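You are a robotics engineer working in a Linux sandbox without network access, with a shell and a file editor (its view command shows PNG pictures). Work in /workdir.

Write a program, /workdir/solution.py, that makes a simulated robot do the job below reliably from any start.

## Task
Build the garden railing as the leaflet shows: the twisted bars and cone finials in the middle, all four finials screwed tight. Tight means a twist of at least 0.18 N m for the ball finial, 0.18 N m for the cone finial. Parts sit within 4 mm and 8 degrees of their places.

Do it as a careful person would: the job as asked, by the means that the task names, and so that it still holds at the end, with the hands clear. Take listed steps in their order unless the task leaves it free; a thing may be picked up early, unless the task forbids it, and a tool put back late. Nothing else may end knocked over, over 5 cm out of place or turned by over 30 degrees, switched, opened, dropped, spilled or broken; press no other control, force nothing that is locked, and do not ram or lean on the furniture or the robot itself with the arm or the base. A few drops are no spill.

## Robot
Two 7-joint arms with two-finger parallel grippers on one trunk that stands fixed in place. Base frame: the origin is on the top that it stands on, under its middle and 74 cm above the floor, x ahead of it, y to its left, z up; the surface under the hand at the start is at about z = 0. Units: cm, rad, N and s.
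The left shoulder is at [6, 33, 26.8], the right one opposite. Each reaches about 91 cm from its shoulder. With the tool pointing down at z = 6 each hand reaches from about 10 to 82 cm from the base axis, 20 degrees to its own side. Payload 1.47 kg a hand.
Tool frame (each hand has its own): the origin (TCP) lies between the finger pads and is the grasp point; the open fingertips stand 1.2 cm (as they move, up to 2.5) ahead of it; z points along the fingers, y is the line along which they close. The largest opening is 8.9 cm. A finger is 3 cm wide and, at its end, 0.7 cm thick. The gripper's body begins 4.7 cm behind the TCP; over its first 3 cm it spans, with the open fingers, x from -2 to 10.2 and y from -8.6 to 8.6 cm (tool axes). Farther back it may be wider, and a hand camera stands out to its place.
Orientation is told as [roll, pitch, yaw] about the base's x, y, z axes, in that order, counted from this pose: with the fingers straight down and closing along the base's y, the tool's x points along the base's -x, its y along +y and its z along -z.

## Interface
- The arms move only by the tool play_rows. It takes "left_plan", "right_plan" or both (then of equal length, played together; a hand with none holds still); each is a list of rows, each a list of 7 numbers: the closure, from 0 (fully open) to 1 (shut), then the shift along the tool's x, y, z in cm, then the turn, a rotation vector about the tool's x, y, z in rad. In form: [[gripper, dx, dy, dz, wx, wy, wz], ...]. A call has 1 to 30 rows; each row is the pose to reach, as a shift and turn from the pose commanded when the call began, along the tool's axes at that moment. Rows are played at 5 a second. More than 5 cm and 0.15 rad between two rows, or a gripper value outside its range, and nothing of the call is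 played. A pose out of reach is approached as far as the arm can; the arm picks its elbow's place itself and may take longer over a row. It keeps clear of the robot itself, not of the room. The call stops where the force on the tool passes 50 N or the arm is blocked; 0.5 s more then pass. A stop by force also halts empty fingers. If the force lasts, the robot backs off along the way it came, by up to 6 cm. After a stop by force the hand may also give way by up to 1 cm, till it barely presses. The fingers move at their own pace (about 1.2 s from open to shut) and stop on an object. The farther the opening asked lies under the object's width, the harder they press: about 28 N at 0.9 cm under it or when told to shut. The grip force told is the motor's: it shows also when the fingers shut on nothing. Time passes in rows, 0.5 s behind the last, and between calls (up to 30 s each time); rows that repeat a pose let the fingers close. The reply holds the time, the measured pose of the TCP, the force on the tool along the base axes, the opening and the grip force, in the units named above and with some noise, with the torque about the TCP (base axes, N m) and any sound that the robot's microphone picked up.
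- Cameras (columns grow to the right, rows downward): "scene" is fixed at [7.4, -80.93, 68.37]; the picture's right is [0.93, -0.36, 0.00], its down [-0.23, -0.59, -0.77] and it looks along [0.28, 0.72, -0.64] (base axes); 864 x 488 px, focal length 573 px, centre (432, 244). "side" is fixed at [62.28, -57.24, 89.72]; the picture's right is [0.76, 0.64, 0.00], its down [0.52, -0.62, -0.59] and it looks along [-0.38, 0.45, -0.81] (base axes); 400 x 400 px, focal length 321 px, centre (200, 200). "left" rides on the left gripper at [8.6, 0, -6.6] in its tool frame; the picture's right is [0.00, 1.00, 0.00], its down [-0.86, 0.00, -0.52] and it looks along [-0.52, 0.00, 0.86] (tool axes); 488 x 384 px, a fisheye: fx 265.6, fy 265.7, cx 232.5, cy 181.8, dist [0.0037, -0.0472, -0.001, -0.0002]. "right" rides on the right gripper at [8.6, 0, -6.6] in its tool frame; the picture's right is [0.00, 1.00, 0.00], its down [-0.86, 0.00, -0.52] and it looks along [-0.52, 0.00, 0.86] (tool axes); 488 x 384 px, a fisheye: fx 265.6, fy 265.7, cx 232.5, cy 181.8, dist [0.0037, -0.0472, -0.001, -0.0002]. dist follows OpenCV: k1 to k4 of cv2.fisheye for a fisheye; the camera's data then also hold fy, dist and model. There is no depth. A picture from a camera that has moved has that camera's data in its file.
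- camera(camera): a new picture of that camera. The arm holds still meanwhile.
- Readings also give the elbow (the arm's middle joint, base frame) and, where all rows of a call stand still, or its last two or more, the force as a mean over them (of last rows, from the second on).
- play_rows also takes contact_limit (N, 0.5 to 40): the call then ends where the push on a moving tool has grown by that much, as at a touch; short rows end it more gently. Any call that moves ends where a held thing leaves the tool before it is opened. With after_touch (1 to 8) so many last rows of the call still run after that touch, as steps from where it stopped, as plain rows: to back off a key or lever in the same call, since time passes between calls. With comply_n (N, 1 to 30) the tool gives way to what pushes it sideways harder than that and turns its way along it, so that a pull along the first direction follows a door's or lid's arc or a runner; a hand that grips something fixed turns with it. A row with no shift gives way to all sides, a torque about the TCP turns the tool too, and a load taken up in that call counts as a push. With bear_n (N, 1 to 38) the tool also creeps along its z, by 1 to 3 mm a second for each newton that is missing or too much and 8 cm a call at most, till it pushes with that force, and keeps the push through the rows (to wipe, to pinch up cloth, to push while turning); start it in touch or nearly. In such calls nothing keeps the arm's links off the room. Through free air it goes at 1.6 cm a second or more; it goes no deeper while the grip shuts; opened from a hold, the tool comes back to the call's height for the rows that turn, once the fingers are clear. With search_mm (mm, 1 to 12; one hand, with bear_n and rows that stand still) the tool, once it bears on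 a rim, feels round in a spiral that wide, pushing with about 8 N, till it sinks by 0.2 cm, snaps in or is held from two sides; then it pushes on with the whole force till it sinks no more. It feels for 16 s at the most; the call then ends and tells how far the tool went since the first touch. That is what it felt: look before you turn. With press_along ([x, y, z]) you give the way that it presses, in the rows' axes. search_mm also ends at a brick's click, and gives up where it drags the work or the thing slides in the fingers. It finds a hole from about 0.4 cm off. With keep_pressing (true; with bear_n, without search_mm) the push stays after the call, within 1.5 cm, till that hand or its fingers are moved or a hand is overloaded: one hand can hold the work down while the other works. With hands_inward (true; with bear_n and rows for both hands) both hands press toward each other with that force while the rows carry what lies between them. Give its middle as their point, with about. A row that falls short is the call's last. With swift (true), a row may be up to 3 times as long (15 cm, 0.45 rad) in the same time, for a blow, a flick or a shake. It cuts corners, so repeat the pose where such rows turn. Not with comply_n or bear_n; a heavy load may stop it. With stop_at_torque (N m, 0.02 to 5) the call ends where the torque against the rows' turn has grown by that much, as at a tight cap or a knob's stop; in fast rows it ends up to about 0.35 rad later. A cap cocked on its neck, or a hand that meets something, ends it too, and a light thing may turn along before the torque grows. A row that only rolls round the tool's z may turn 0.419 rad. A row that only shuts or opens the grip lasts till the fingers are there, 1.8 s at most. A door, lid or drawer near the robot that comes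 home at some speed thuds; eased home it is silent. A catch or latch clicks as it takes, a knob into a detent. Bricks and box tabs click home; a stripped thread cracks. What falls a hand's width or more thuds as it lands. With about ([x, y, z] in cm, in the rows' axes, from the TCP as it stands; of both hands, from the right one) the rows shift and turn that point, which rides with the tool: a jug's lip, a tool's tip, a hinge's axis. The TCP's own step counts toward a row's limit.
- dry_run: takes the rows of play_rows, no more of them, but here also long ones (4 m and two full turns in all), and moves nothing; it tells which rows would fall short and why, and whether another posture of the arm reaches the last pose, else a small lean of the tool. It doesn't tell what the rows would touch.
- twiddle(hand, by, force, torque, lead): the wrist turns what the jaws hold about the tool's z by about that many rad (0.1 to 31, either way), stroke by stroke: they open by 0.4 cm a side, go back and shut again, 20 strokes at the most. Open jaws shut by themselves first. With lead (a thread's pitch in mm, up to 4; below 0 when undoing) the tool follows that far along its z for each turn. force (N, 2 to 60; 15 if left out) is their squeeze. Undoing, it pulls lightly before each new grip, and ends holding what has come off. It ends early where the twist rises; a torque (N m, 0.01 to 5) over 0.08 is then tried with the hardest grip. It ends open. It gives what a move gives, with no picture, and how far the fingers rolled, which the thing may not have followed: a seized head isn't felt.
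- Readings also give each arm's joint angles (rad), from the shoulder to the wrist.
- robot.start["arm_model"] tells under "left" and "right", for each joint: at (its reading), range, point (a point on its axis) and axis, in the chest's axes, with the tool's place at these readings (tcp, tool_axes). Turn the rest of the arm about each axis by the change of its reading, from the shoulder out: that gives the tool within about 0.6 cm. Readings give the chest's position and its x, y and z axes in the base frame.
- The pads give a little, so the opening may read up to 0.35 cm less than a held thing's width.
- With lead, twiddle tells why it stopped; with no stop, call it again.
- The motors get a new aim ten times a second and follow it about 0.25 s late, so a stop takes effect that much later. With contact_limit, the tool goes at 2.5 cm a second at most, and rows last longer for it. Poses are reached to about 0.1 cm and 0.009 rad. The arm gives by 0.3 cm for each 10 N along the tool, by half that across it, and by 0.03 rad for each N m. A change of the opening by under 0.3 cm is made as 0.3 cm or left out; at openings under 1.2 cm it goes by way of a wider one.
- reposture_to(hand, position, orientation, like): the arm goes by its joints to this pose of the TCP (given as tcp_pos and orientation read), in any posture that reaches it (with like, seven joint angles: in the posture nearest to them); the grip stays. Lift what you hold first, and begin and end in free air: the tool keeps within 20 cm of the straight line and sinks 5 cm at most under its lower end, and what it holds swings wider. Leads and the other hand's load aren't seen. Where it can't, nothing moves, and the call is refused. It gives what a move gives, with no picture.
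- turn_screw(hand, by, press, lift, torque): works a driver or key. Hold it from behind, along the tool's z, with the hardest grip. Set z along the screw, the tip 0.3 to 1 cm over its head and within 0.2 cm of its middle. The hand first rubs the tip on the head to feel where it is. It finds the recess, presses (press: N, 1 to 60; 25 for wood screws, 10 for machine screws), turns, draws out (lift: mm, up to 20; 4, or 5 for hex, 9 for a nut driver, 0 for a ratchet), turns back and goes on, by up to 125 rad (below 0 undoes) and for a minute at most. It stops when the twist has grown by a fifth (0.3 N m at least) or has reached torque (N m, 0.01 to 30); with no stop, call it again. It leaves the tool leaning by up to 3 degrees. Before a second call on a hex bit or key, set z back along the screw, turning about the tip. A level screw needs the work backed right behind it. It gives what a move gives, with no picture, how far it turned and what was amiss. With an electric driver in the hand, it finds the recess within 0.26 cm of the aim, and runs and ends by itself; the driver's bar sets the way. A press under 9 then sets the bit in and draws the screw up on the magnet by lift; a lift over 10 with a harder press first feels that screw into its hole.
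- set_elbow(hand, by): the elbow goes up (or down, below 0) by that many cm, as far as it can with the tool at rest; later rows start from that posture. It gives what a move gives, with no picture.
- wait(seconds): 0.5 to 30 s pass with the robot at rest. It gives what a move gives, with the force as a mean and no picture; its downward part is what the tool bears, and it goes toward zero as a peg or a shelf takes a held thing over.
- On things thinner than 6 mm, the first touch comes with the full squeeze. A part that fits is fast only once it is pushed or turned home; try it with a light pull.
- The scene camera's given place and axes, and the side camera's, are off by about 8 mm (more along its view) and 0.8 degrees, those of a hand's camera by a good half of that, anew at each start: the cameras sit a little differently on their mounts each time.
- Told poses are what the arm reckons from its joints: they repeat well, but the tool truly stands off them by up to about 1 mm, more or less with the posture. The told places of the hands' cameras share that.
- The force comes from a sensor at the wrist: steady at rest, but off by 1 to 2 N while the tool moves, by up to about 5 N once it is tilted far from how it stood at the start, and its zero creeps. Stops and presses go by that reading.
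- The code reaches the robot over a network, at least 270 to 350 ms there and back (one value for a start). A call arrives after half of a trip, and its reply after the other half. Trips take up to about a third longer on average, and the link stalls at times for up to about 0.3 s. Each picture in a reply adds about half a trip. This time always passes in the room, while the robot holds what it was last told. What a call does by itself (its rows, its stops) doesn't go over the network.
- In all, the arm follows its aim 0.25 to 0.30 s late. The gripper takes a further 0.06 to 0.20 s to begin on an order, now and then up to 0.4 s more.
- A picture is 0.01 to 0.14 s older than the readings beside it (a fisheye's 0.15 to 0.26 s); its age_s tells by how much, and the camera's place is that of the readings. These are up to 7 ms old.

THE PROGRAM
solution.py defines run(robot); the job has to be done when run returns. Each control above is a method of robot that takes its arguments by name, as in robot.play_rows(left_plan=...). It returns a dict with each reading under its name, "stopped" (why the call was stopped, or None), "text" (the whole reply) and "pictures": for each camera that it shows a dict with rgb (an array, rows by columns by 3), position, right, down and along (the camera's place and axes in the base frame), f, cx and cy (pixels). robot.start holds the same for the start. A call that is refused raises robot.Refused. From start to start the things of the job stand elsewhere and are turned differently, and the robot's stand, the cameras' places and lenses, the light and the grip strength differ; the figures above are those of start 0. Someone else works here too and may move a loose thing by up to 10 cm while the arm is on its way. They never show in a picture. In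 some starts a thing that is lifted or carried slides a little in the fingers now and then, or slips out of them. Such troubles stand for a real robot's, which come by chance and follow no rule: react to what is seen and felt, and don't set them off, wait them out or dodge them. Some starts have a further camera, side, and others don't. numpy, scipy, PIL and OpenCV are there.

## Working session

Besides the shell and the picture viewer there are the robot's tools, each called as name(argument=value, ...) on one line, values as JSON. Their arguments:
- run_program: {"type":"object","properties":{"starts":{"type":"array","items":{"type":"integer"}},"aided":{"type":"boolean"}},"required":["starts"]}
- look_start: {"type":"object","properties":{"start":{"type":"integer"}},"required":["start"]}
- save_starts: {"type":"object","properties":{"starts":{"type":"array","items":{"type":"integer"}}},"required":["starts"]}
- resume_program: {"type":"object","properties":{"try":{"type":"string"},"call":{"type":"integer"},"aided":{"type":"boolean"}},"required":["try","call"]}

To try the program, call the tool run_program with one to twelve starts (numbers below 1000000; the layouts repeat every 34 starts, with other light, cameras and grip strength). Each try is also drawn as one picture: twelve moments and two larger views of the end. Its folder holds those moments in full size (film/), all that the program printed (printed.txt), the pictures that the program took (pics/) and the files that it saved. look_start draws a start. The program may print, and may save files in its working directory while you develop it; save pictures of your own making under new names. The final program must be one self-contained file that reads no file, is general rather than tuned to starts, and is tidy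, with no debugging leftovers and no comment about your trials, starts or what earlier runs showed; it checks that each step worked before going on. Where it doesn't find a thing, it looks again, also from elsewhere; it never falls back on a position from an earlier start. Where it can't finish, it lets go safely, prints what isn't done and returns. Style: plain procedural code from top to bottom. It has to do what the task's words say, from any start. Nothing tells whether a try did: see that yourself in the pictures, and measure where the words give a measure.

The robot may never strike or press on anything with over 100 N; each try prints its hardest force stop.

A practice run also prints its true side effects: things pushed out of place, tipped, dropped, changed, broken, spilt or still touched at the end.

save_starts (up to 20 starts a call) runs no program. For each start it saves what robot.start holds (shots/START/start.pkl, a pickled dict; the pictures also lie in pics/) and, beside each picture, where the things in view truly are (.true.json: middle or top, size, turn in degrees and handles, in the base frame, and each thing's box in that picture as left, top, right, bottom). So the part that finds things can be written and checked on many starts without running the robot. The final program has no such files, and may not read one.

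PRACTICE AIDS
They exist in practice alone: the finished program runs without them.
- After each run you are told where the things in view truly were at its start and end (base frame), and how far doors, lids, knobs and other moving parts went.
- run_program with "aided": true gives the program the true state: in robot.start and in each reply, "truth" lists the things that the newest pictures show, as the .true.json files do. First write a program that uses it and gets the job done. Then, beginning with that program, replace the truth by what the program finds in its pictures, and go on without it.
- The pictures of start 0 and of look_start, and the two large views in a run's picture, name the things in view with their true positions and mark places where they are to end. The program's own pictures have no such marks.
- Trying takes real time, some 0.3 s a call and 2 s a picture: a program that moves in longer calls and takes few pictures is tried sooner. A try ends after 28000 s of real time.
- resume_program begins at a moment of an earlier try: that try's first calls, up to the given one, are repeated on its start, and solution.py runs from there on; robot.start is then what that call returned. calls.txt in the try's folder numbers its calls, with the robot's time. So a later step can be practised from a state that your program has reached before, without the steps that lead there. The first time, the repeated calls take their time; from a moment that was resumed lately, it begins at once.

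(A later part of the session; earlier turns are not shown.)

```bash
cd /workdir; cat dev/p1_shapes.py dev/p2_motion.py
```

```text
"""Builds the garden railing of the leaflet with two arms and their hand cameras.

Order of work: twisted bars, plain bars, straight rail, knuckles, scrolled rail, cone finials, ball finials.
Every part is located by fitting its outline to pictures, measured again in the fingers, and checked in its place.
Lengths are in cm, angles in rad. A pose is a 4 x 4 matrix in the base frame.
"""
from itertools import permutations, product

import cv2
import numpy as np
from scipy.ndimage import map_coordinates
from scipy.spatial.transform import Rotation

HANDS = ("left", "right")
S = {}  # what the program knows: robot, readings, commanded poses, camera mounts and the things on the table


class Stuck(Exception):
    """A step cannot be done."""


class Astray(Exception):
    """A thing is not where it was thought to be, or a move did not go as planned."""


# ---------------------------------------------------------------- poses

UP = np.array([0.0, 0.0, 1.0])
DOWNWARD = np.diag([-1.0, 1.0, -1.0])


def turn(vector):
    return cv2.Rodrigues(np.asarray(vector, float))[0]


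def turn_vector(matrix):
    return Rotation.from_matrix(matrix).as_rotvec()


def pose(place=(0, 0, 0), axes=None):
    result = np.eye(4)
    result[:3, 3] = place
    if axes is not None:
        result[:3, :3] = axes
    return result


def flat_pose(x, y, z, yaw):
    return pose((x, y, z), turn((0, 0, yaw)))


def tool_pose(place, yaw, pitch=0.0, roll=0.0):
    return pose(place, turn((0, 0, yaw)) @ turn((0, pitch, 0)) @ turn((roll, 0, 0)) @ DOWNWARD)


def inverse(frame):
    return np.linalg.inv(frame)


def apply(frame, points):
    return np.asarray(points, float) @ frame[:3, :3].T + frame[:3, 3]


def shifted(frame, by):
    return pose(frame[:3, 3] + by, frame[:3, :3])


def raised(frame, by):
    return shifted(frame, UP * by)


def nudged(frame, six):
    """The frame, shifted along and turned about its own axes."""
    return frame @ pose(six[:3], turn(six[3:6]))


def between(first, second, share):
    step = turn_vector(first[:3, :3].T @ second[:3, :3])
    return pose(first[:3, 3] * (1 - share) + second[:3, 3] * share, first[:3, :3] @ turn(step * share))


def apart(first, second):
    """Distance and angle between two poses."""
    return norm(first[:3, 3] - second[:3, 3]), norm(turn_vector(first[:3, :3].T @ second[:3, :3]))


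def norm(vector):
    return float(np.linalg.norm(vector))


def wrap(angle, period=2 * np.pi):
    return (angle + period / 2) % period - period / 2


def spins(count):
    return np.arange(count) * 2 * np.pi / count


def heading(vector):
    return float(np.arctan2(vector[1], vector[0]))


def lean(frame):
    return float(np.arccos(np.clip(frame[2, 2], -1, 1)))


# ---------------------------------------------------------------- shapes of the parts

SOCKET_X = (-12.0, -4.0, 4.0, 12.0)
SOCKET_TOP, SOCKET_FLOOR = 4.6, 1.2
BAR_BODY, BAR_LENGTH, PIN_RADIUS = 13.5, 19.0, 0.4
RAIL_THICK, KNUCKLE_HIGH = 0.8, 3.0
BLOCK_X, BLOCK_TOP, BLOCK_FLOOR = (-7.5, -2.5, 2.5, 7.5), 4.0, 0.8
LEAFLET_SIDE = [(-9.5, 0.1), (9.1, 26.5), (9.3, 26.3)]
SCROLL = [(13.9, 0), (14.7, 0.2), (15.3, 0.75), (15.6, 1.6), (15.45, 2.4), (14.95, 2.95), (14.3, 3.17), (13.7, 2.95),
          (13.3, 2.45), (13.2, 2)]
# Edge colours weigh the rise of R, G and B from a part to the wood round it, any change, and a change to a warmer hue.
IRON, COPPER, BRASS = (1, 0.3, -0.3, 0, 0), (-0.7, 1.2, 0.8, 0, 0), (0, -0.25, 1.6, 0, 0)
GLOSS, STEEL, MIRROR, HOLE = (0.2, 0.06, -0.06, 0, 0.48), (0, 0, 0, 1, 0), (0, 0, 0, 0, 0), (0.6, 0.7, 0.7, 0, 0)
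BARS, RAILS, FINIALS = ("twisted", "plain"), ("straight", "scrolled"), ("cone", "ball")
PROFILES = {  # (radius, height) from the foot up
    "knuckle": [(0.91, 0), (1.12, 0.5), (1.28, 1), (1.35, 1.5), (1.28, 2), (1.12, 2.5), (0.91, 3)],
    "ball": [(1.15, 0), (1.15, 0.3), (0.72, 0.92), (0.7, 1.2), (0.88, 1.5), (1.13, 1.8), (1.31, 2.2), (1.35, 2.55),
             (1.28, 3), (1.11, 3.3), (0.86, 3.6), (0.52, 3.8), (0.1, 3.9)],
    "cone": [(1.15, 0), (1.15, 0.3), (0.72, 0.9), (0.71, 1.2), (0.92, 1.5), (1.18, 1.8), (1.29, 2.1), (1.27, 2.4),
             (1.08, 3), (0.9, 3.5), (0.13, 5.5)],
}


def rectangle(half_x, half_y, x=0.0, y=0.0):
    return [(x - half_x, y - half_y), (x + half_x, y - half_y), (x + half_x, y + half_y), (x - half_x, y + half_y)]


def circle(radius, count=24, x=0.0, y=0.0):
    return [(x + radius * np.cos(a), y + radius * np.sin(a)) for a in np.arange(count) * 2 * np.pi / count]


def level(polygon, z):
    return np.array([[x, y, z] for x, y in polygon], float)


def prism(polygon, low, high):
    return np.vstack([level(polygon, low), level(polygon, high)])


def lathed(profile):
    return [np.vstack([level(circle(a[0]), a[1]), level(circle(b[0]), b[1])]) for a, b in zip(profile, profile[1:])]


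def shape(solids, holes=(), colours=None, rim_colour=HOLE):
    """Convex solids with their edge colours, and holes as (rim, lower rim or None)."""
    pieces = [*solids, *[rim for hole in holes for rim in hole if rim is not None]]
    ends = np.cumsum([0] + [len(piece) for piece in pieces])
    index = iter(np.arange(a, b) for a, b in zip(ends, ends[1:]))
    colours = list(colours or [IRON] * len(solids)) + [rim_colour] * (len(pieces) - len(solids))
    return {"points": np.vstack(pieces), "solids": [next(index) for _ in solids],
            "holes": [[None if rim is None else next(index) for rim in hole] for hole in holes],
            "colours": np.repeat(np.float32(colours), np.diff(ends), axis=0)}


def joined(parts):
    """One shape from (shape, pose) pairs, without their holes."""
    return shape([apply(frame, model["points"][index]) for model, frame in parts for index in model["solids"]], (),
                 [model["colours"][index[0]] for model, _ in parts for index in model["solids"]])


def make_shapes():
    feet = [prism([(x - 1.48, -5), (x, -6.77), (x + 1.48, -5), (x + 1.48, 5), (x, 6.77), (x - 1.48, 5)], 0, 0.9)
            for x in (-14.04, 14.04)]
    sockets = [prism(rectangle(1.3, 1.3, x), 2.6, SOCKET_TOP) for x in SOCKET_X]
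    rail_holes = [(level(circle(0.48, 16, x), RAIL_THICK), level(circle(0.48, 16, x), 0)) for x in SOCKET_X]
    scrolls = [prism(SCROLL, -1.2, 1.2)[:, [0, 2, 1]] * (side, 1, 1) for side in (1, -1)]
    square = rectangle(0.6, 0.6)
    rings = [level(rectangle(0.53, 0.53), 4.2 + k / 2) @ turn((0, 0, k * np.pi / 8)).T for k in range(17)]
    twist = [prism(square, 0, 4.2), prism(square, 12.2, BAR_BODY), *[np.vstack(pair) for pair in zip(rings, rings[1:])]]
    pin = [prism(circle(PIN_RADIUS, 16), BAR_BODY, BAR_LENGTH - 1), prism(circle(PIN_RADIUS, 20), BAR_LENGTH - 1, BAR_LENGTH)]
    shapes = {
        "foot": shape([prism(rectangle(16, 1.6), 0.9, 2.6), *feet, *sockets],
                      [(level(rectangle(0.68, 0.68, x), SOCKET_TOP), None) for x in SOCKET_X]),
        "plain": shape([prism(square, 0, BAR_BODY), *pin], (), [IRON, MIRROR, STEEL]),
        "twisted": shape([*twist, *pin], (), [IRON] * len(twist) + [MIRROR, STEEL]),
        "straight": shape([prism(rectangle(13.8, 1.2), 0, RAIL_THICK)], rail_holes, [GLOSS]),
        "scrolled": shape([prism(rectangle(13.9, 1.2), 0, RAIL_THICK), *scrolls], rail_holes, [GLOSS] * 3),
        "bar end": shape([prism(rectangle(0.57, 0.57), *span) for span in ((0, 3), (3, BAR_BODY))], (), [IRON, MIRROR]),
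        "pin": shape(pin, [(level(circle(PIN_RADIUS, 20), BAR_LENGTH), None)], [MIRROR, STEEL], STEEL),
        "block": shape([prism(rectangle(10.5, 3.75), 0, BLOCK_TOP)], (), [STEEL]),
        "leaflet": shape([np.array([(x, y, z) for x in (-21, 21) for y, z in LEAFLET_SIDE])], (), [STEEL]),
    }
    for kind, profile in PROFILES.items():
        holes = [(level(circle(0.46), KNUCKLE_HIGH), None), (level(circle(0.46), 0)[::-1], None)] * (kind == "knuckle")
        shapes[kind] = shape(lathed(profile), holes, [COPPER if kind == "knuckle" else BRASS] * (len(profile) - 1))
    return shapes


SHAPES = make_shapes()
COUNTS = {"twisted": 2, "plain": 2, "straight": 1, "scrolled": 1, "knuckle": 4, "cone": 2, "ball": 2}
MIDDLES = {"foot": 0, "block": 0, "leaflet": 0, "twisted": 8, "plain": 8, "straight": 0.4, "scrolled": 0.4, "knuckle": 1.5, "ball": 2, "cone": 2.1}
BOXES = {  # what the hands keep clear of: (middle, half sizes, rounding, and any roll) in the thing's own frame
    "foot": [((0, 0, 1.3), (16, 1.6, 1.3), 0), *[((x, 0, 0.45), (1.5, 6.6, 0.45), 0) for x in (-14, 14)],
             *[((x, 0, 3.6), (1.3, 1.3, 1), 0) for x in SOCKET_X]],
    **{kind: [((0, 0, 6.7), (0.1, 0.1, 6.1), 0.65), ((0, 0, 16), (0, 0, 2.65), 0.45)] for kind in BARS},
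    "straight": [((0, 0, 0.4), (13.8, 1.2, 0.4), 0)],
    "scrolled": [((0, 0, 0.4), (14, 1.2, 0.4), 0), *[((x, 0, 1.6), (1.2, 1.2, 1.6), 0) for x in (-14.4, 14.4)]],
    "knuckle": [((0, 0, 1.5), (0, 0, 0.4), 1.35)],
    "ball": [((0, 0, 1.7), (0, 0, 0.9), 1.35)],
    "cone": [((0, 0, 1.6), (0, 0, 0.8), 1.3), ((0, 0, 4), (0, 0, 0.9), 0.7)],
    "block": [((0, 0, 2), (10.5, 3.75, 2), 0)],
    "rest": [((0, 0, 0.6), (8.6, 8.2, 0.6), 0)],
    "leaflet": [((0, 1.4, 12.2), (21.4, 16.2, 2), 0.15, 0.958), ((0, 5, 8), (21, 4.5, 8), 0.7)],
}


def tip_ahead(gap):
    """How far the fingertips stand ahead of the TCP at this opening."""
    return 5.5 * np.sqrt(1 - (gap / 11 - 0.16) ** 2) - 3.0


def finger_solids(gap):
    tip, inner = tip_ahead(gap), gap / 2
    finger = [prism(rectangle(1.5, 0.35, 0, inner + 0.35), tip - 1.6, tip),
              prism(rectangle(1.5, 0.7, 0, inner + 0.7), tip - 4.5, tip - 1.6),
              np.vstack([level(rectangle(1.5, 1.0, 0, inner + 1.3), tip - 4.3),
                         level(rectangle(1.5, 2.0, 0, inner + 2.2), tip - 7.3)])]
    return [piece * (1, side, 1) for piece in finger for side in (1, -1)]


PALM = np.vstack([level(rectangle(2, 4.2), -4.7), level(rectangle(2.3, 5.2), -8), level(rectangle(3.7, 4.5), -13)])


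# ---------------------------------------------------------------- arms: kinematics and clearance

OPEN, EMPTY = 8.88, 0.3  # the widest opening, and the one under which the fingers hold nothing
SLIP = 4.0  # how far a bar may have slid down in the fingers
PARKED = np.array([0, -0.6, 0, 1.6, 0, 1.2, 0])
STANCES = [(0, 0), (0.5, 0), (-0.5, 0), (1.1, 0), (-1.1, 0), (0, 2.7), (0, -2.7), (0, 1.9), (0, -1.9)]  # see postures
LENS = pose((8.6, 0, -6.6), np.array([[0, 1, 0], [-0.8559, 0, -0.5172], [-0.5172, 0, 0.8559]]).T)


def load_arms(start):
    for hand in HANDS:
        model = start["arm_model"][hand]
        axes = np.array(model["axis"], float)
        axes /= np.linalg.norm(axes, axis=1)[:, None]
        left, _, right = np.linalg.svd(np.array(model["tool_axes"], float).T)
        S["arm"][hand] = {"axes": axes, "cross": np.array([np.cross(np.eye(3), axis) for axis in axes]),
                          "points": np.array(model["point"], float), "at": np.array(model["at"], float),
                          "range": np.array(model["range"], float), "tool": pose(model["tcp"], left @ right),
                          "chest": np.array(start["chest position"], float)}


def shoulder(hand):
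    return S["arm"][hand]["points"][0] + S["arm"][hand]["chest"]


def chain(hand, joints):
    """For each row of joint angles: a point on every joint axis, the axes, and the tool's pose."""
    arm = S["arm"][hand]
    axes, place = np.tile(np.eye(3), (len(joints), 1, 1)), np.tile(arm["chest"], (len(joints), 1))
    points, directions = [], []
    for k in range(7):
        point, cross, angle = arm["points"][k], arm["cross"][k], (joints[:, k] - arm["at"][k])[:, None, None]
        points.append(axes @ point + place)
        directions.append(axes @ arm["axes"][k])
        axes = axes @ (np.eye(3) + np.sin(angle) * cross + (1 - np.cos(angle)) * (cross @ cross))
        place = points[-1] - axes @ point
    tools = np.tile(np.eye(4), (len(joints), 1, 1))
    tools[:, :3, :3], tools[:, :3, 3] = axes, place
    return np.stack(points, 1), np.stack(directions, 1), tools @ arm["tool"]


def solve(hand, joints, goals, rounds, weights=np.ones(7)):
    """Damped least squares from the given angles; returns the angles and whether they reach the goals."""
    joints = joints.copy()
    for _ in range(rounds + 1):
        points, axes, tools = chain(hand, joints)
        miss = np.hstack([(goals[:, :3, 3] - tools[:, :3, 3]) / 30,
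                          turn_vector(goals[:, :3, :3] @ tools[:, :3, :3].transpose(0, 2, 1))])
        jacobian = np.concatenate([np.cross(axes, tools[:, None, :3, 3] - points) / 30, axes], 2)
        weighted = jacobian * weights[:, None]
        square = jacobian.transpose(0, 2, 1) @ weighted + 2e-4 * np.eye(6)
        step = (weighted @ np.linalg.solve(square, miss[:, :, None]))[:, :, 0]
        joints += step * np.minimum(1, 0.5 / np.maximum(abs(step).max(1), 1e-9))[:, None]
    return joints, np.linalg.norm(miss, axis=1) < 0.004


def slack(hand, joints):
    """How far each posture is from a joint's end or from a stretched elbow."""
    ends = S["arm"][hand]["range"]
    return np.minimum(np.minimum(joints - ends[:, 0], ends[:, 1] - joints).min(-1), joints[..., 3] - 0.42)


def postures(hand, goals, swivel, flip):
    """Elbow-up postures for the goals, with the upper arm's roll held at the swivel, or else the forearm's at the flip."""
    arm = S["arm"][hand]
    joints = np.tile([0, -0.2, swivel, 2.4 if flip else 1.9, flip, -0.8 if flip else 1.4, 0], (len(goals), 1))
    wrist, now = goals[:, :3, 3] - 20 * goals[:, :3, 2] - shoulder(hand), chain(hand, joints)[2][:, :3, 3] - shoulder(hand)
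    joints[:, 0] = wrap(np.arctan2(wrist[:, 1], wrist[:, 0]) - np.arctan2(now[:, 1], now[:, 0])) * arm["axes"][0, 2]
    _, axes, tools = chain(hand, joints)
    twist = tools[:, :3, :3].transpose(0, 2, 1) @ goals[:, :3, :3]
    joints[:, 6] = (np.arctan2(twist[:, 1, 0] - twist[:, 0, 1], twist[:, 0, 0] + twist[:, 1, 1])
                    * (axes[:, 6] * tools[:, :3, 2]).sum(1))
    joints, good = solve(hand, joints, goals, 16, np.array([1, 1, flip != 0, 1, flip == 0, 1, 1.0]))
    joints[:, ::2] = wrap(joints[:, ::2])
    return joints, good


def follow(hand, joints, starts, goals, steps):
    """The postures that the arm passes on straight tool moves, and whether it gets through."""
    passed, good = [], np.ones(len(joints), bool)
    spin = turn_vector(starts[:, :3, :3].transpose(0, 2, 1) @ goals[:, :3, :3])
    for share in np.arange(1, steps + 1) / steps:
        now = starts * (1 - share) + goals * share
        now[:, :3, :3] = starts[:, :3, :3] @ Rotation.from_rotvec(spin * share).as_matrix()
        before = joints
        joints, reached = solve(hand, joints, now, 3)
        good &= reached & (abs(joints - before).max(1) < 0.7) & (slack(hand, joints) > 0.06)
        passed.append(joints)
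    return np.stack(passed, 1), good


def hand_spheres(gap):
    """Spheres (x, y, z, radius) that cover the gripper, in the tool frame."""
    tip, inner = tip_ahead(gap), gap / 2
    spheres = [(x, side * (inner + out), tip - back, radius) for side in (1, -1)
< truncated 117 characters >1.15)),
                                             (0.7, 2.2, 0.8, (-0.85, 0.85)), (0.7, 3.5, 0.9, (-0.8, 0.8)),
                                             (1.4, 5.0, 1.4, (-0.6, 0.6)), (2.8, 6.6, 1.9, (0,)))
               for x in xs]
    spheres += [(0, y, -6.7, 2.1) for y in (-3, -1, 1, 3)] + [(0, y, -10, 3.2) for y in (-3.2, 0, 3.2)]
    spheres += [(0, 0, z, 4.6) for z in (-13.5, -18, -22, -26)] + [(0, y, -15, 1.6) for y in (-5.2, 5.2)]
    spheres += [(-3.9, y, z, 1.7) for y in (-0.9, 0.9) for z in (-8.7, -11)]
    spheres += [(8.8, 0, -7.1, 2.3), (6.6, 0, -9.4, 1.4), (4.6, 0, -10.9, 1.4)]
    return np.array(spheres, float)


def load_spheres(kind, held):
    """Spheres that cover a part held at this pose in the tool frame."""
    if kind in PROFILES:
        own = np.array([(0, 0, z, r) for r, z in PROFILES[kind] if r - 0.3 < z < PROFILES[kind][-1][1] - r + 0.3])
    elif kind in BARS:
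        own = np.array([(0, 0, z, 0.7) for z in np.linspace(0.7 - SLIP, 18.3, 16)])
    else:
        own = [(x, y, 0.4, 0.45) for x in np.linspace(-13.4, 13.4, 21) for y in (-0.8, 0.8)]
        own = np.array(own + [(x, 0, 1.7, 1.7) for x in (-14, 14) if kind == "scrolled"])
    return np.column_stack([apply(held, own[:, :3]), own[:, 3]])


def link_spheres(points, axes):
    """Spheres along forearm and wrist (the first seven) and upper arm, for the output of chain."""
    base, elbow, wrist = points[:, 1], points[:, 3], points[:, 5]
    centres = [wrist, wrist + 5 * axes[:, 5], wrist - 5 * axes[:, 5]]
    centres += [wrist + (elbow - wrist) * share for share in (0.2, 0.4, 0.6, 0.8)]
    centres += [elbow + 4 * axes[:, 3], elbow - 4 * axes[:, 3], elbow * 0.7 + base * 0.3, elbow * 0.4 + base * 0.6]
    return np.stack(centres, 1), np.array([5.5, 5, 5, 6.5, 6.5, 7, 7.5, 7, 7, 7.5, 7.5])


def other(hand):
    return HANDS[1 - HANDS.index(hand)]


def column(hand):
    """The arm's base, with the distance that the robot keeps from it."""
    base = shoulder(hand)
    return [(pose(base * (1, 1, 0.2)), (0, 0, 5.3), 7.7), (pose(base * (1, 1, 0.7)), (0, 0, 9), 7.0),
            (pose(base * (1, 1, 0) + (-7, 0, 3.5)), (2, 1, 1), 1.5)]


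def boxes_of(thing):
    """Rounded boxes (frame, half sizes, rounding) that cover a thing."""
    return [(thing["pose"] @ pose(middle, turn((sum(roll), 0, 0))), half, rounding)
            for middle, half, rounding, *roll in BOXES[thing["kind"]]]


def fixtures(skip=()):
    """Rounded boxes for the things on the table, the walls and the robot's post."""
    boxes = [(pose((0, 0, 4)), (0, 0, 4), 5.5), (pose((-3, 0, 10)), (6, 2, 0.5), 2), (pose((-6, 0, 45)), (4, 0, 35), 3)]
    return boxes + [box for thing in besides(*skip) for box in boxes_of(thing)] + S["room"]


def obstacles(hand, skip=(), alone=False):
    """The fixtures and the other arm, as it stands or, for a hand that works alone, as it is parked."""
    points, axes, tools = chain(other(hand), (PARKED if alone else joints_now(other(hand)))[None])
    centres, radii = link_spheres(points, axes)
    margin = 6.7 if alone or S["parked"][other(hand)] else 1
    arm = [(pose(centre), (0, 0, 0), radius + margin) for centre, radius in zip([*centres[0], shoulder(other(hand))], [*radii, 7])]
    arm += [(frame, half, rounding + 1.5) for frame, half, rounding in column(other(hand))]
    return fixtures(skip) + arm + [(tools[0] @ pose((2.5, 0, -12)), (5, 5, 12), 4.5)]


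def box_distance(boxes, centres):
    """Distance of each point from the nearest box."""
    nearest = np.full(centres.shape[:-1], np.inf, np.float32)
    centres = centres.astype(np.float32)
    for frame, half, rounding in boxes:
        out = abs((centres - np.float32(frame[:3, 3])) @ np.float32(frame[:3, :3])) - np.float32(half)
        inside = np.minimum(np.maximum(np.maximum(out[..., 0], out[..., 1]), out[..., 2]), 0)
        np.maximum(out, 0, out=out)
        np.minimum(nearest, np.sqrt(np.einsum("...k,...k", out, out)) + inside - rounding, out=nearest)
    return nearest


def clearance(hand, joints, spheres, boxes, floor=0.0):
    """For each posture, the least room of the arm with these tool spheres; floor lowers the table for the fingers."""
    points, axes, tools = chain(hand, joints)
    links, link_radii = link_spheres(points, axes)
    centres = np.concatenate([spheres[:, :3] @ tools[:, :3, :3].transpose(0, 2, 1) + tools[:, None, :3, 3], links], 1)
    radii = np.concatenate([spheres[:, 3] + np.clip(-spheres[:, 2] - 3, 0, 10) * 0.06, link_radii + 0.8])
    lowered = floor * np.concatenate([spheres[:, 2] > -2.2, np.zeros(len(link_radii))])
    room = np.minimum(box_distance(boxes, centres), centres[..., 2] + lowered) - radii
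    own = box_distance(column(hand), centres[:, :-6]) - radii[:-6]
    upper = (np.linalg.norm(centres[:, :len(spheres) + 3, None] - links[:, None, -4:], axis=3).min(2)
             - radii[:len(spheres) + 3] - 5)
    return np.minimum(room.min(1), np.minimum(own.min(1), upper.min(1)))


def failures(hand, option):
    """How often this hand has failed at the last pose of the option."""
    gaps = [apart(tool, option["path"][-1]) for failed_hand, tool in S["failed"] if failed_hand == hand]
    return sum(distance < 2 and angle < 0.3 for distance, angle in gaps)


def blame(option):
    S["failed"].append((option["hand"], option["path"][-1]))


def choose(hand, options, gap, skip=(), alone=False, floor=1.5, stances=STANCES):
    """Ranks options {"path": tool poses, "cost": number} by whether the arm can follow them, and by their room."""
    spheres, boxes, ranked = hand_spheres(gap), obstacles(hand, skip, alone), {}
    options = [dict(option, cost=option["cost"] + 4 * failures(hand, option)) for option in options]
    for swivel, flip in stances:
        todo = [k for k in range(len(options)) if k not in ranked or ranked[k]["room"] < 1.0]
        if not todo:
            break
        paths = np.array([options[k]["path"] for k in todo])
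        joints, good = postures(hand, paths[:, 0], swivel, flip)
        good &= slack(hand, joints) > 0.1
        todo, paths, passed = np.array(todo)[good], paths[good], joints[good][:, None]
        if not len(todo):
            continue
        good = np.ones(len(todo), bool)
        for leg in range(paths.shape[1] - 1):
            distance, angle = np.max([apart(path[leg], path[leg + 1]) for path in paths], 0)
            steps = int(np.clip(max(distance / 2.5, angle / 0.25), 1, 8))
            more, through = follow(hand, passed[:, -1], paths[:, leg], paths[:, leg + 1], steps)
            passed, good = np.concatenate([passed, more], 1), good & through
        for k, row in zip(todo[good], passed[good]):
            room, ease = clearance(hand, row, spheres, boxes, floor).min(), slack(hand, row).min()
            score = 2 * min(room, 1.0) + 0.3 * min(room, 3.0) + 2 * min(ease, 0.4) - 20 * (room <= 0)
            score -= 0.3 * abs(swivel) + 2 * abs(flip) + options[k]["cost"]
            if k not in ranked or score > ranked[k]["score"]:
                ranked[k] = dict(options[k], hand=hand, joints=row[0], room=room, score=score, flip=flip)
    return sorted(ranked.values(), key=lambda option: -option["score"])


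# ---------------------------------------------------------------- arms: moves

def keep(reply):
    S["reply"] = reply
    return reply


def reading(hand, name):
    return np.array(S["reply"][f"{hand}_{name}"], float)


def joints_now(hand):
    return reading(hand, "joint angles")


def gap_now(hand):
    return float(reading(hand, "finger_gap"))


def tool_now(hand):
    roll, pitch, yaw = reading(hand, "orientation")
    return tool_pose(reading(hand, "tcp_pos"), yaw, pitch, roll)


def pause(seconds=0.5):
    return keep(S["robot"].wait(seconds=seconds))


def play(hand, poses, gap=None, **how):
    """Plays one row per pose. Returns why the call was stopped, or None."""
    if gap is not None:
        S["closure"][hand] = float(np.clip(1 - gap / OPEN, 0, 1))
    reply = keep(S["robot"].play_rows(**{f"{hand}_plan": rows_for(hand, poses)}, **how))
    distance, angle = apart(tool_now(hand), poses[-1])
    short = "bear_n" not in how and (distance > 0.6 or angle > 0.05)
    S["aim"][hand] = tool_now(hand) if reply["stopped"] or short or "bear_n" in how else poses[-1]
    debug_move(hand, reply, short)
    return reply["stopped"] or ("fell short" if short else None)


def slide(hand, goal, gap=None, step=2.5, **how):
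    """A straight tool move. Returns why it was stopped, or None."""
    start = S["aim"][hand]
    distance, angle = apart(start, goal)
    count = int(np.ceil(max(distance / step, angle / 0.12, 1e-6)))
    poses = [between(start, goal, (k + 1) / count) for k in range(count)]
    for first in range(0, count, 24):
        stopped = play(hand, poses[first:first + 24], gap, **how)
        if stopped:
            return stopped
    return None


def set_gap(hand, gap):
    play(hand, [S["aim"][hand]], gap)
    return gap_now(hand)


def hoists(hand, posture, tool, heights, spheres, boxes):
    """For each height a (tool pose, posture) that a straight and clear move up from this one leads to, or None."""
    inward = (shoulder(hand) - tool[:3, 3]) * (1, 1, 0)
    far, tops = norm(inward), []
    for height in heights:
        rise = max(height - tool[2, 3], 0)
        pull = np.clip(far - np.sqrt(max(60 ** 2 - max(height - 2, 0) ** 2, 400)) - 6, 0, rise) if far > 30 else -min(30 - far, rise)
        tops += [shifted(raised(tool, rise), inward / far * pull * share) for share in ((0, 0.5, 1) if far > 26 else (1, 0.5, 0))]
    tops = np.array(tops)
    passed, good = follow(hand, np.tile(posture, (len(tops), 1)), np.tile(tool, (len(tops), 1, 1)), tops, 8)
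    good |= np.linalg.norm(tops[:, :3, 3] - tool[:3, 3], axis=1) < 0.01
    room = clearance(hand, np.vstack([posture, *passed]), spheres, boxes)
    good &= room[1:].reshape(len(tops), -1).min(1) > min(room[0] - 0.2, 1.0)
    return [next(((tops[n], passed[n, -1]) for n in range(k, k + 3) if good[n]), None) for k in range(0, len(tops), 3)]


def swing_room(hand, postures, spheres, boxes):
    """The least room on joint moves through the postures; less of it is asked for close to a cramped first or last one."""
    passed = np.vstack([np.linspace(a, b, int(4 + 9 * abs(b - a).max())) for a, b in zip(postures, postures[1:])])
    room = clearance(hand, passed, spheres, boxes)
    excused = [0.8 - room[end] - 4 * abs(passed - passed[end]).max(1) for end in (0, -1)]
    return (room + np.maximum(np.maximum(*excused), 0)).min()


def route(hand, joints, goal, load, detour):
    """A clear way to a posture: up, across by the joints, down. Returns the top of the way up and the postures across, or None."""
    gap = max(gap_now(hand), OPEN * (1 - S["closure"][hand]))
    spheres = hand_spheres(gap) if load is None else np.vstack([hand_spheres(gap), load])
    boxes, start = obstacles(hand), S["aim"][hand]
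    heights = [h for h in range(8, 60, 4) if h > min(start[2, 3], goal[2, 3]) - 4]
    ends = zip(hoists(hand, joints_now(hand), start, heights, spheres, boxes), hoists(hand, joints, goal, heights, spheres, boxes))
    ways = [(up[0], [up[1], down[1]]) for up, down in ends if up and down]
    detours = []
    for top, (first, last) in [ways[k] for k in S["dice"].integers(len(ways), size=60)] if ways else ():
        via = (first + last) / 2 + S["dice"].normal(size=7) * (0.4, 0.4, 0.2, 0.4, 0.2, 0.4, 1.2)
        detours += [(top, [first, via, last])] * bool(slack(hand, via) > 0.1)
    best, least = None, 0.3
    for way in detours if detour else ways + detours:
        if least > (2.5 if detour or len(way[1]) == 2 else 1.0):
            break
        room = swing_room(hand, way[1], spheres, boxes)
        if room > least + 0.3:
            best, least = way, room
    return best


def swing(hand, joints):
    """Moves by the joints, in pieces so short that the robot takes the direct way. Returns whether it got there."""
    start = joints_now(hand)
    points, _, tools = chain(hand, np.linspace(start, joints, 9))
    places = tools[:, :3, 3]
    bulge = places - np.linspace(places[0], places[-1], 9)
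    if np.linalg.norm(bulge, axis=1).max() > 14 or bulge[:, 2].min() < -3.5:
        return swing(hand, (start + joints) / 2) and swing(hand, joints)
    angles = Rotation.from_matrix(tools[-1, :3, :3] @ DOWNWARD).as_euler("xyz")
    try:
        reply = keep(S["robot"].reposture_to(hand=hand, position=places[-1].tolist(), orientation=angles.tolist(), like=joints.tolist()))
    except S["robot"].Refused:
        debug("refused", start.round(1), joints.round(1))
        return False
    S["aim"][hand] = tool_now(hand) if reply["stopped"] else tools[-1]
    debug_move(hand, reply, False)
    return not reply["stopped"] and np.linalg.norm(chain(hand, joints_now(hand)[None])[0][0] - points[-1], axis=1).max() < 7


def travel(hand, option, load=None):
    """Takes the hand to the first pose of a ranked option. Returns whether it got there."""
    goal = option["path"][0]
    for attempt in range(3):
        way = route(hand, option["joints"], goal, load, attempt > 0)
        if way is None or load is not None and gap_now(hand) < EMPTY:
            debug("no route")
            return False
        top, postures = way
        if len(postures) > 2: debug("detour", attempt)
        S["parked"][hand] = False
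        if apart(top, S["aim"][hand])[0] > 0.3 and slide(hand, top, step=4):
            continue
        if all(swing(hand, posture) for posture in postures[1:]):
            return apart(S["aim"][hand], goal)[0] < 0.15 or not slide(hand, goal, step=4)
    return False


def rows_for(hand, poses):
    steps = [inverse(S["aim"][hand]) @ goal for goal in poses]
    return [[S["closure"][hand], *map(float, step[:3, 3]), *map(float, turn_vector(step[:3, :3]))] for step in steps]


def in_reach(hand, poses):
    return not len(poses) or "every row is in reach" in S["robot"].dry_run(**{f"{hand}_plan": rows_for(hand, poses)})["text"]


def go(ranked, load=None, least=0.0, tries=6):
    """Travels to the best option that has room and a clear way, and returns it; None if there is none."""
    for option in [option for option in ranked if option["room"] > least][:tries]:
        arrived = travel(option["hand"], option, load)
        if load is not None and gap_now(option["hand"]) < EMPTY:
            raise Astray("the part has left the fingers")
        if arrived and in_reach(option["hand"], option["path"][1:]):
            return option
        blame(option)
        debug("option failed", option["path"][0][:3, 3], option["room"])
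    return None


def park(hand):
    """Folds the arm high over its own base."""
    joints = np.r_[PARKED[:6], np.clip(joints_now(hand)[6], -2.6, 2.6)]
    if not S["parked"][hand]:
        S["parked"][hand] = travel(hand, {"path": chain(hand, joints[None])[2], "joints": joints})
        debug("parked", hand, S["parked"][hand])


def employ(hand):
    park(other(hand))
    S["busy"] = hand
```

```bash
cd /workdir; cat dev/p3_vision.py dev/hooks.py dev/e9.py
```

```text
# ---------------------------------------------------------------- pictures and outline fits

def make_view(picture, hand=None):
    left, _, right = np.linalg.svd(np.array([picture["right"], picture["down"], picture["along"]], float).T)
    view = {key: np.asarray(picture[key]).tolist() for key in ("f", "fy", "cx", "cy", "dist") if key in picture}
    view.update(hand=hand, told=pose(picture["position"], left @ right))
    view["eye"] = view["told"]
    view["image"] = cv2.GaussianBlur(np.float32(picture["rgb"]), (0, 0), 0.6)
    view["free"] = np.ones(view["image"].shape[:2], np.uint8)
    if hand:
        view.update(tool=tool_now(hand), gap=gap_now(hand), joints={each: joints_now(each) for each in HANDS})
        remount(view)
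    return view


def remount(view):
    """Applies the hand's camera correction and masks the gripper and the dark corners of the lens."""
    view["eye"] = nudged(view["told"], S["mount"][view["hand"]])
    rows, columns = np.indices(view["free"].shape)
    lit = np.hypot(columns - view["cx"], rows - view["cy"]) < 0.96 * view["f"]
    gripper = [(shape([*finger_solids(view["gap"]), PALM]), view["tool"])]
    view["free"] = np.uint8(lit & ~covered(view, gripper, 5 if S["mount"][view["hand"]].any() else 31))


def look(hand):
    return make_view(S["robot"].camera(camera=hand)["pictures"][hand], hand)


def project(view, points):
    local = (points - view["eye"][:3, 3]) @ view["eye"][:3, :3]
    if "dist" in view:
        radius = np.maximum(np.hypot(local[..., 0], local[..., 1]), 1e-9)
        angle = np.arctan2(radius, local[..., 2])
        square, k = np.minimum(angle, 1.2) ** 2, view["dist"]
        scale = angle * (1 + square * (k[0] + square * (k[1] + square * (k[2] + square * k[3])))) / radius
    else:
        scale = 1 / np.maximum(local[..., 2], 1e-3)
    return np.stack([view["f"] * local[..., 0] * scale + view["cx"],
                     view.get("fy", view["f"]) * local[..., 1] * scale + view["cy"]], -1)


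def rays(view, pixels):
    plane = (np.asarray(pixels, float) - (view["cx"], view["cy"])) / (view["f"], view.get("fy", view["f"]))
    radius = np.maximum(np.linalg.norm(plane, axis=-1), 1e-9)
    angle = np.arctan(radius)
    if "dist" in view:
        k = view["dist"]
        for _ in range(8):
            square = np.minimum(angle, 1.2) ** 2
            angle = radius / (1 + square * (k[0] + square * (k[1] + square * (k[2] + square * k[3]))))
    local = np.concatenate([plane * (np.sin(angle) / radius)[..., None], np.cos(angle)[..., None]], -1)
    return local @ view["eye"][:3, :3].T


def sample(image, pixels):
    pixels = np.float32(np.clip(pixels, -1e4, 1e4))
    return cv2.remap(image, pixels[..., 0], pixels[..., 1], cv2.INTER_LINEAR, borderMode=cv2.BORDER_CONSTANT)


def hull(view, points, index):
    """The corners of a convex solid that make its outline, in order."""
    out = points[index] - view["eye"][:3, 3]
    ahead = out.mean(0) / norm(out.mean(0))
    if (out @ ahead).min() < 0.2 or ahead @ view["eye"][:3, 2] < 0.05:
        return None
    right = np.cross(view["eye"][:3, 1], ahead)
    flat = np.stack([out @ right, out @ np.cross(ahead, right)], 1) / (out @ ahead)[:, None]
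    return index[cv2.convexHull(np.float32(flat * 1000), returnPoints=False).ravel()]


def silhouette(view, points, model, zoom=1, hulls=None):
    mask = np.zeros(np.array(view["free"].shape) * zoom, np.uint8)
    shares = np.linspace(0, 1, 7)[None, :-1, None]
    for corners in hulls or [hull(view, points, index) for index in model["solids"]]:
        if corners is not None:
            line = points[corners][:, None] * (1 - shares) + points[np.roll(corners, -1)][:, None] * shares
            polygon = np.clip((project(view, line.reshape(-1, 3)) + 0.5) * zoom - 0.5, -1e4, 1e4)
            cv2.fillPoly(mask, [np.int32(np.round(polygon * 16))], 1, cv2.LINE_8, 4)
    return mask


def covered(view, parts, margin=5):
    """The picture's pixels on or next to the given (shape, pose) pairs."""
    mask = np.zeros_like(view["free"])
    for model, frame in parts:
        mask |= silhouette(view, apply(frame, model["points"]), model)
    return cv2.dilate(mask, np.ones((margin, margin), np.uint8)) > 0


def without(view, parts):
    return dict(view, free=np.uint8((view["free"] > 0) & ~covered(view, parts)))


def stations(view, points, loop, step):
    """Evenly spaced places round a loop of corners: (corner, next corner, share, pixel, outward normal)."""
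    after = np.roll(loop, -1)
    lengths = np.clip(np.linalg.norm(project(view, points[loop]) - project(view, points[after]), axis=1), 1e-6, 600)
    ends = np.r_[0, np.cumsum(lengths)]
    marks = np.arange(step / 2, ends[-1], step)
    k = np.searchsorted(ends, marks) - 1
    first, second, share = loop[k], after[k], ((marks - ends[k]) / lengths[k])[:, None]
    places = points[first] + (points[second] - points[first]) * share
    pixels = project(view, places)
    tangent = project(view, places + (points[second] - points[first]) * 1e-3) - pixels
    return first, second, share, pixels, tangent[:, ::-1] * (1, -1) / np.maximum(np.hypot(*tangent.T), 1e-12)[:, None]


def within(polygon, pixels, margin):
    return np.array([cv2.pointPolygonTest(polygon, tuple(map(float, pixel)), True) > margin for pixel in pixels], bool)


def outline(view, points, model, step=2.5):
    """Stations on the visible outline and hole rims, each with the colour that rises outward across its edge."""
    hulls = [hull(view, points, index) for index in model["solids"]]
    pieces = [stations(view, points, corners, step) for corners in hulls if corners is not None]
    if not sum(len(piece[0]) for piece in pieces):
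        return None
    marks = [np.concatenate(column) for column in zip(*pieces)]
    outside = marks[3][:, None] + marks[4][:, None] * np.array([[1.2], [3.0]])
    seen = sample(silhouette(view, points, model, 2, hulls), outside * 2 + 0.5).max(1) == 0
    pieces = [(*marks, model["colours"][marks[0]] * seen[:, None])]
    for rim, lower in model["holes"]:
        mouth = np.float32(project(view, points[rim]))
        if cv2.contourArea(mouth, True) > -8:
            continue
        marks, sign = stations(view, points, rim[::-1], step * 0.6), 1
        if lower is not None:
            sign = np.where(within(np.float32(project(view, points[lower])), marks[3], 0), -1, 1)[:, None]
            below = stations(view, points, lower[::-1], step * 0.6)
            pieces.append((*below, -model["colours"][below[0]] * within(mouth, below[3], 1)[:, None]))
        pieces.append((*marks, model["colours"][marks[0]] * sign))
    marks = [np.concatenate(column) for column in zip(*pieces)]
    seen = marks[5].any(1) & (sample(view["free"], marks[3][:, None] + marks[4][:, None] * np.array([[-2.0], [3.0]])).min(1) > 0)
    return [column[seen] for column in marks] if seen.any() else None


def edge_offsets(view, pixels, normal, colours, reach):
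    """How far along each normal the picture's edge lies, and how clear it is (0 to 1)."""
    offsets = np.arange(-reach - 2, reach + 2.01, 0.5)
    profile = sample(view["image"], pixels[:, None] + normal[:, None] * offsets[:, None])
    warmth = (profile[..., 0] - profile[..., 2]) / (profile[..., 0] + profile[..., 2] + 12)
    warmer = np.clip((warmth[:, 6:] - warmth[:, :-6]) / 0.08, 0, 1)
    rise, offsets = profile[:, 4:-2] - profile[:, 2:-4], offsets[3:-3]
    slope = np.einsum("nkc,nc->nk", rise, colours[:, :3]) + np.linalg.norm(rise, axis=2) * (colours[:, 3:4] + colours[:, 4:] * warmer)
    peaks = (slope[:, 1:-1] >= slope[:, 2:]) & (slope[:, 1:-1] >= slope[:, :-2])
    score = slope[:, 1:-1] * np.exp(-0.5 * (offsets[1:-1] / reach) ** 2) * peaks
    k, rows = score.argmax(1) + 1, np.arange(len(score))
    before, peak, after = slope[rows, k - 1], slope[rows, k], slope[rows, k + 1]
    fine = np.clip(0.5 * (before - after) / np.minimum(before - 2 * peak + after, -1e-6), -1, 1)
    return offsets[k] + 0.5 * fine, np.clip(peak / 10, 0, 1) * (score.max(1) > 2.5)


def fit(arrange, model, spread, reaches=(8, 5, 3, 2, 2)):
    """Finds the numbers x for which arrange(x), a list of (view, pose of the model), matches the pictures' edges.

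    spread says how far each number may be from zero. Returns x and the share of the outline that lies on edges.
    """
    spread = np.array(spread, float)
    x, quality = np.zeros(len(spread)), 0.0
    for reach in reaches:
        found = []
        for k, (view, frame) in enumerate(arrange(x)):
            marks = outline(view, apply(frame, model["points"]), model)
            if marks:
                first, second, share, pixels, normal, colours = marks
                offset, weight = edge_offsets(view, pixels, normal, colours, reach)
                own = model["points"][first] * (1 - share) + model["points"][second] * share
                found.append((k, own, normal, (pixels * normal).sum(1) + offset, weight))
        if sum(len(entry[1]) for entry in found) < 8:
            return x, 0.0

        def misses(numbers):
            scene = arrange(numbers)
            return np.concatenate([(project(scene[k][0], apply(scene[k][1], own)) * normal).sum(1) - edge
                                   for k, own, normal, edge, _ in found])

        clear, miss = np.concatenate([entry[4] for entry in found]), misses(x)
        jacobian = np.stack([(misses(x + unit * 1e-4) - miss) / 1e-4 for unit in np.eye(len(x))], 1)
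        step = np.zeros(len(x))
        for width in (reach, reach / 2, reach / 3, reach / 4, reach / 4):
            weight = clear / (1 + ((miss + jacobian @ step) / width) ** 2) ** 2
            step = -np.linalg.solve(jacobian.T @ (jacobian * weight[:, None]) + np.diag(spread ** -2),
                                    jacobian.T @ (weight * miss) + x / spread ** 2)
        x += step
        quality = float(np.mean((abs(miss + jacobian @ step) < 0.9) & (clear > 0)))
    return x, quality


def fit_pose(views, model, guess, spread, reaches=(8, 5, 3, 2, 2), about=None):
    """Fits a thing that stands still; spread is along and round the axes of the pose about (its own, if left out)."""
    about = guess if about is None else about
    own = inverse(about) @ guess
    x, quality = fit(lambda x: [(view, nudged(about, x) @ own) for view in views], model, np.maximum(spread, 1e-5), reaches)
    return nudged(about, x) @ own, quality


def facing(point, distance, yaw, pitch=0.0, roll=0.0, right=0.0, down=-0.1):
    """The tool pose from which the camera sees the point at this distance and at this place in its picture."""
    tool = tool_pose((0, 0, 0), yaw, pitch, roll)
    eye = tool @ LENS
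    direction = eye[:3, :3] @ (np.tan(right), np.tan(down), 1)
    return shifted(tool, point - direction / norm(direction) * distance - eye[:3, 3])


# DEV-BEGIN
import pickle, time
DEV = {"log": [], "pics": [], "t0": time.time(), "label": ""}
np.set_printoptions(precision=3, suppress=True, linewidth=200)
def debug(*a):
    with open("log.txt", "a") as f: print(f"[{S['reply']['clock']:.0f} p{len(DEV['pics'])}]", *a, file=f)
class Spy:
    def __init__(s, r): s.r = r; s.Refused = r.Refused; s.start = r.start
    def __getattr__(s, n):
        def f(**k):
            try: rep = getattr(s.r, n)(**k)
            except s.Refused as e:
                DEV["log"].append({"call": n, "args": k, "refused": str(e)}); raise
            DEV["log"].append({a: b for a, b in rep.items() if a != "pictures"} | {"call": n, "args": k})
            if "truth" in rep: DEV["truth"] = rep["truth"]
            if n == "camera" and len(DEV["pics"]) % 20 == 19: dev_save(False)
            return rep
        return f
_look = look
def look(hand):
    v = _look(hand)
    DEV["pics"].append({k: x for k, x in v.items() if k not in ("image", "free", "rgb", "tints")} | {"joints": {h: joints_now(h) for h in HANDS}, "mount": S["mount"][hand].copy(), "label": DEV["label"], "call": len(DEV["log"]), "truth": DEV.get("truth")})
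    return v
def debug_move(hand, r, short):
    if short or (r["stopped"] and "force on the tool changed" not in r["stopped"]) or "sound" in r["text"] or "heard" in r["text"]: say("MOVE", hand)
def say(tag,h):
    r=S['reply']; debug(tag,r[h+'_tcp_pos'],r[h+'_orientation'],'F',r[h+'_contact_force'],'gap',r[h+'_finger_gap'],*[l[:150] for l in r['text'].split('\n') if not l.startswith(('clock','left_','right_','chest')) and 'force on the tool changed' not in l and 'allow a turn' not in l])
def tr(name, near):
    T=[t for t in DEV.get('truth') or [] if name in t['name']]
    if T:
        t=min(T,key=lambda t:norm(np.array(t['centre'])-near)); debug('   TRUE',t['name'],t['centre'],t['foot_top_z'],t['yaw'],t['tilt'])
def dev_count():
    DEV["n"] = DEV.get("n", 0) + 1
    if DEV["n"] > 14: raise Stuck("dev limit")
def label(t): DEV["label"] = t
def dev_save(end=True):
    pickle.dump({"log": DEV["log"], "pics": DEV["pics"], "start": {k: v for k, v in S["robot"].start.items() if k != "pictures"}, "S": {k: v for k, v in S.items() if k not in ("robot", "views")}}, open("data.pkl", "wb"))
    if end: print("real time", round(time.time() - DEV["t0"]), "cpu", round(time.process_time()), "MB", __import__("resource").getrusage(0).ru_maxrss // 1024)
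# DEV-END


# ---- experiment: drop parts on their way and recover
import os
_swing, _take = swing, take
START = int(os.getcwd().split("start")[-1]) if "start" in os.getcwd() else 0
RNG = np.random.default_rng(START)
DROPS = [{"twisted": 2, "plain": 2, "straight": 1, "knuckle": 1, "scrolled": 2}, {"straight": 2, "knuckle": 4, "scrolled": 2}, {"scrolled": 1, "cone": 2, "ball": 3}][START % 3]
def swing(hand, joints):
    u = DEV.get("drop")
    if u is None or not S["hold"] or S["hold"]["hand"] != hand:
        return _swing(hand, joints)
    DEV["drop"] = None
    start = joints_now(hand)
    if u > 0:
        _swing(hand, start + (joints - start) * u)
    ahead = chain(hand, (start + (joints - start) * min(u + 0.1, 1.05))[None])[2][0]
    way = ahead[:3, 3] - S["aim"][hand][:3, 3]
    way = way / max(norm(way), 1e-6) * (2.5 if 0 < u < 0.85 else 0.01)
    rows = rows_for(hand, [shifted(S["aim"][hand], way * k) for k in (1, 2, 3)])
    for k, row in enumerate(rows):
        if k: row[0] = 1 - (S["hold"]["width"] + 1.0) / OPEN
    debug("DROP", S["hold"]["kind"], round(u, 2), tool_now(hand)[:3, 3])
    keep(S["robot"].play_rows(**{f"{hand}_plan": rows})); S["aim"][hand] = tool_now(hand)
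    pause(1); set_gap(hand, 0)
    return False
def take(thing, plan):
    DEV["drop"] = None
    if time.time() - DEV["t0"] > 3400: raise Stuck("dev time")
    hold = _take(thing, plan)
    if hold and DROPS.get(thing["kind"]) and "places" not in plan and DEV.get("dropped") != len(built()):
        DROPS[thing["kind"]] -= 1; DEV["drop"] = float(np.clip(RNG.uniform(-0.15, 1.1), 0, 1))
        if DROPS[thing["kind"]] < COUNTS[thing["kind"]] - sum(t["kind"] == thing["kind"] for t in built()): DEV["dropped"] = len(built())
    return hold
SEAT_Z.update(cone=19.8, ball=19.8)
def screw(hand, kind, axis):
    keep(S["robot"].twiddle(hand=hand, by=6.2, force=15, torque=TWIST, lead=0.1))
    S["aim"][hand], S["closure"][hand], S["hold"] = tool_now(hand), 1 - gap_now(hand) / OPEN, None
    return True
_find_missing = find_missing
def find_missing(views):
    _find_missing(views)
    for thing in S["things"]:
        if thing.get("fresh") and len(built()) + DEV.get("n", 0): tr(thing["kind"], thing["pose"][:3, 3])
```

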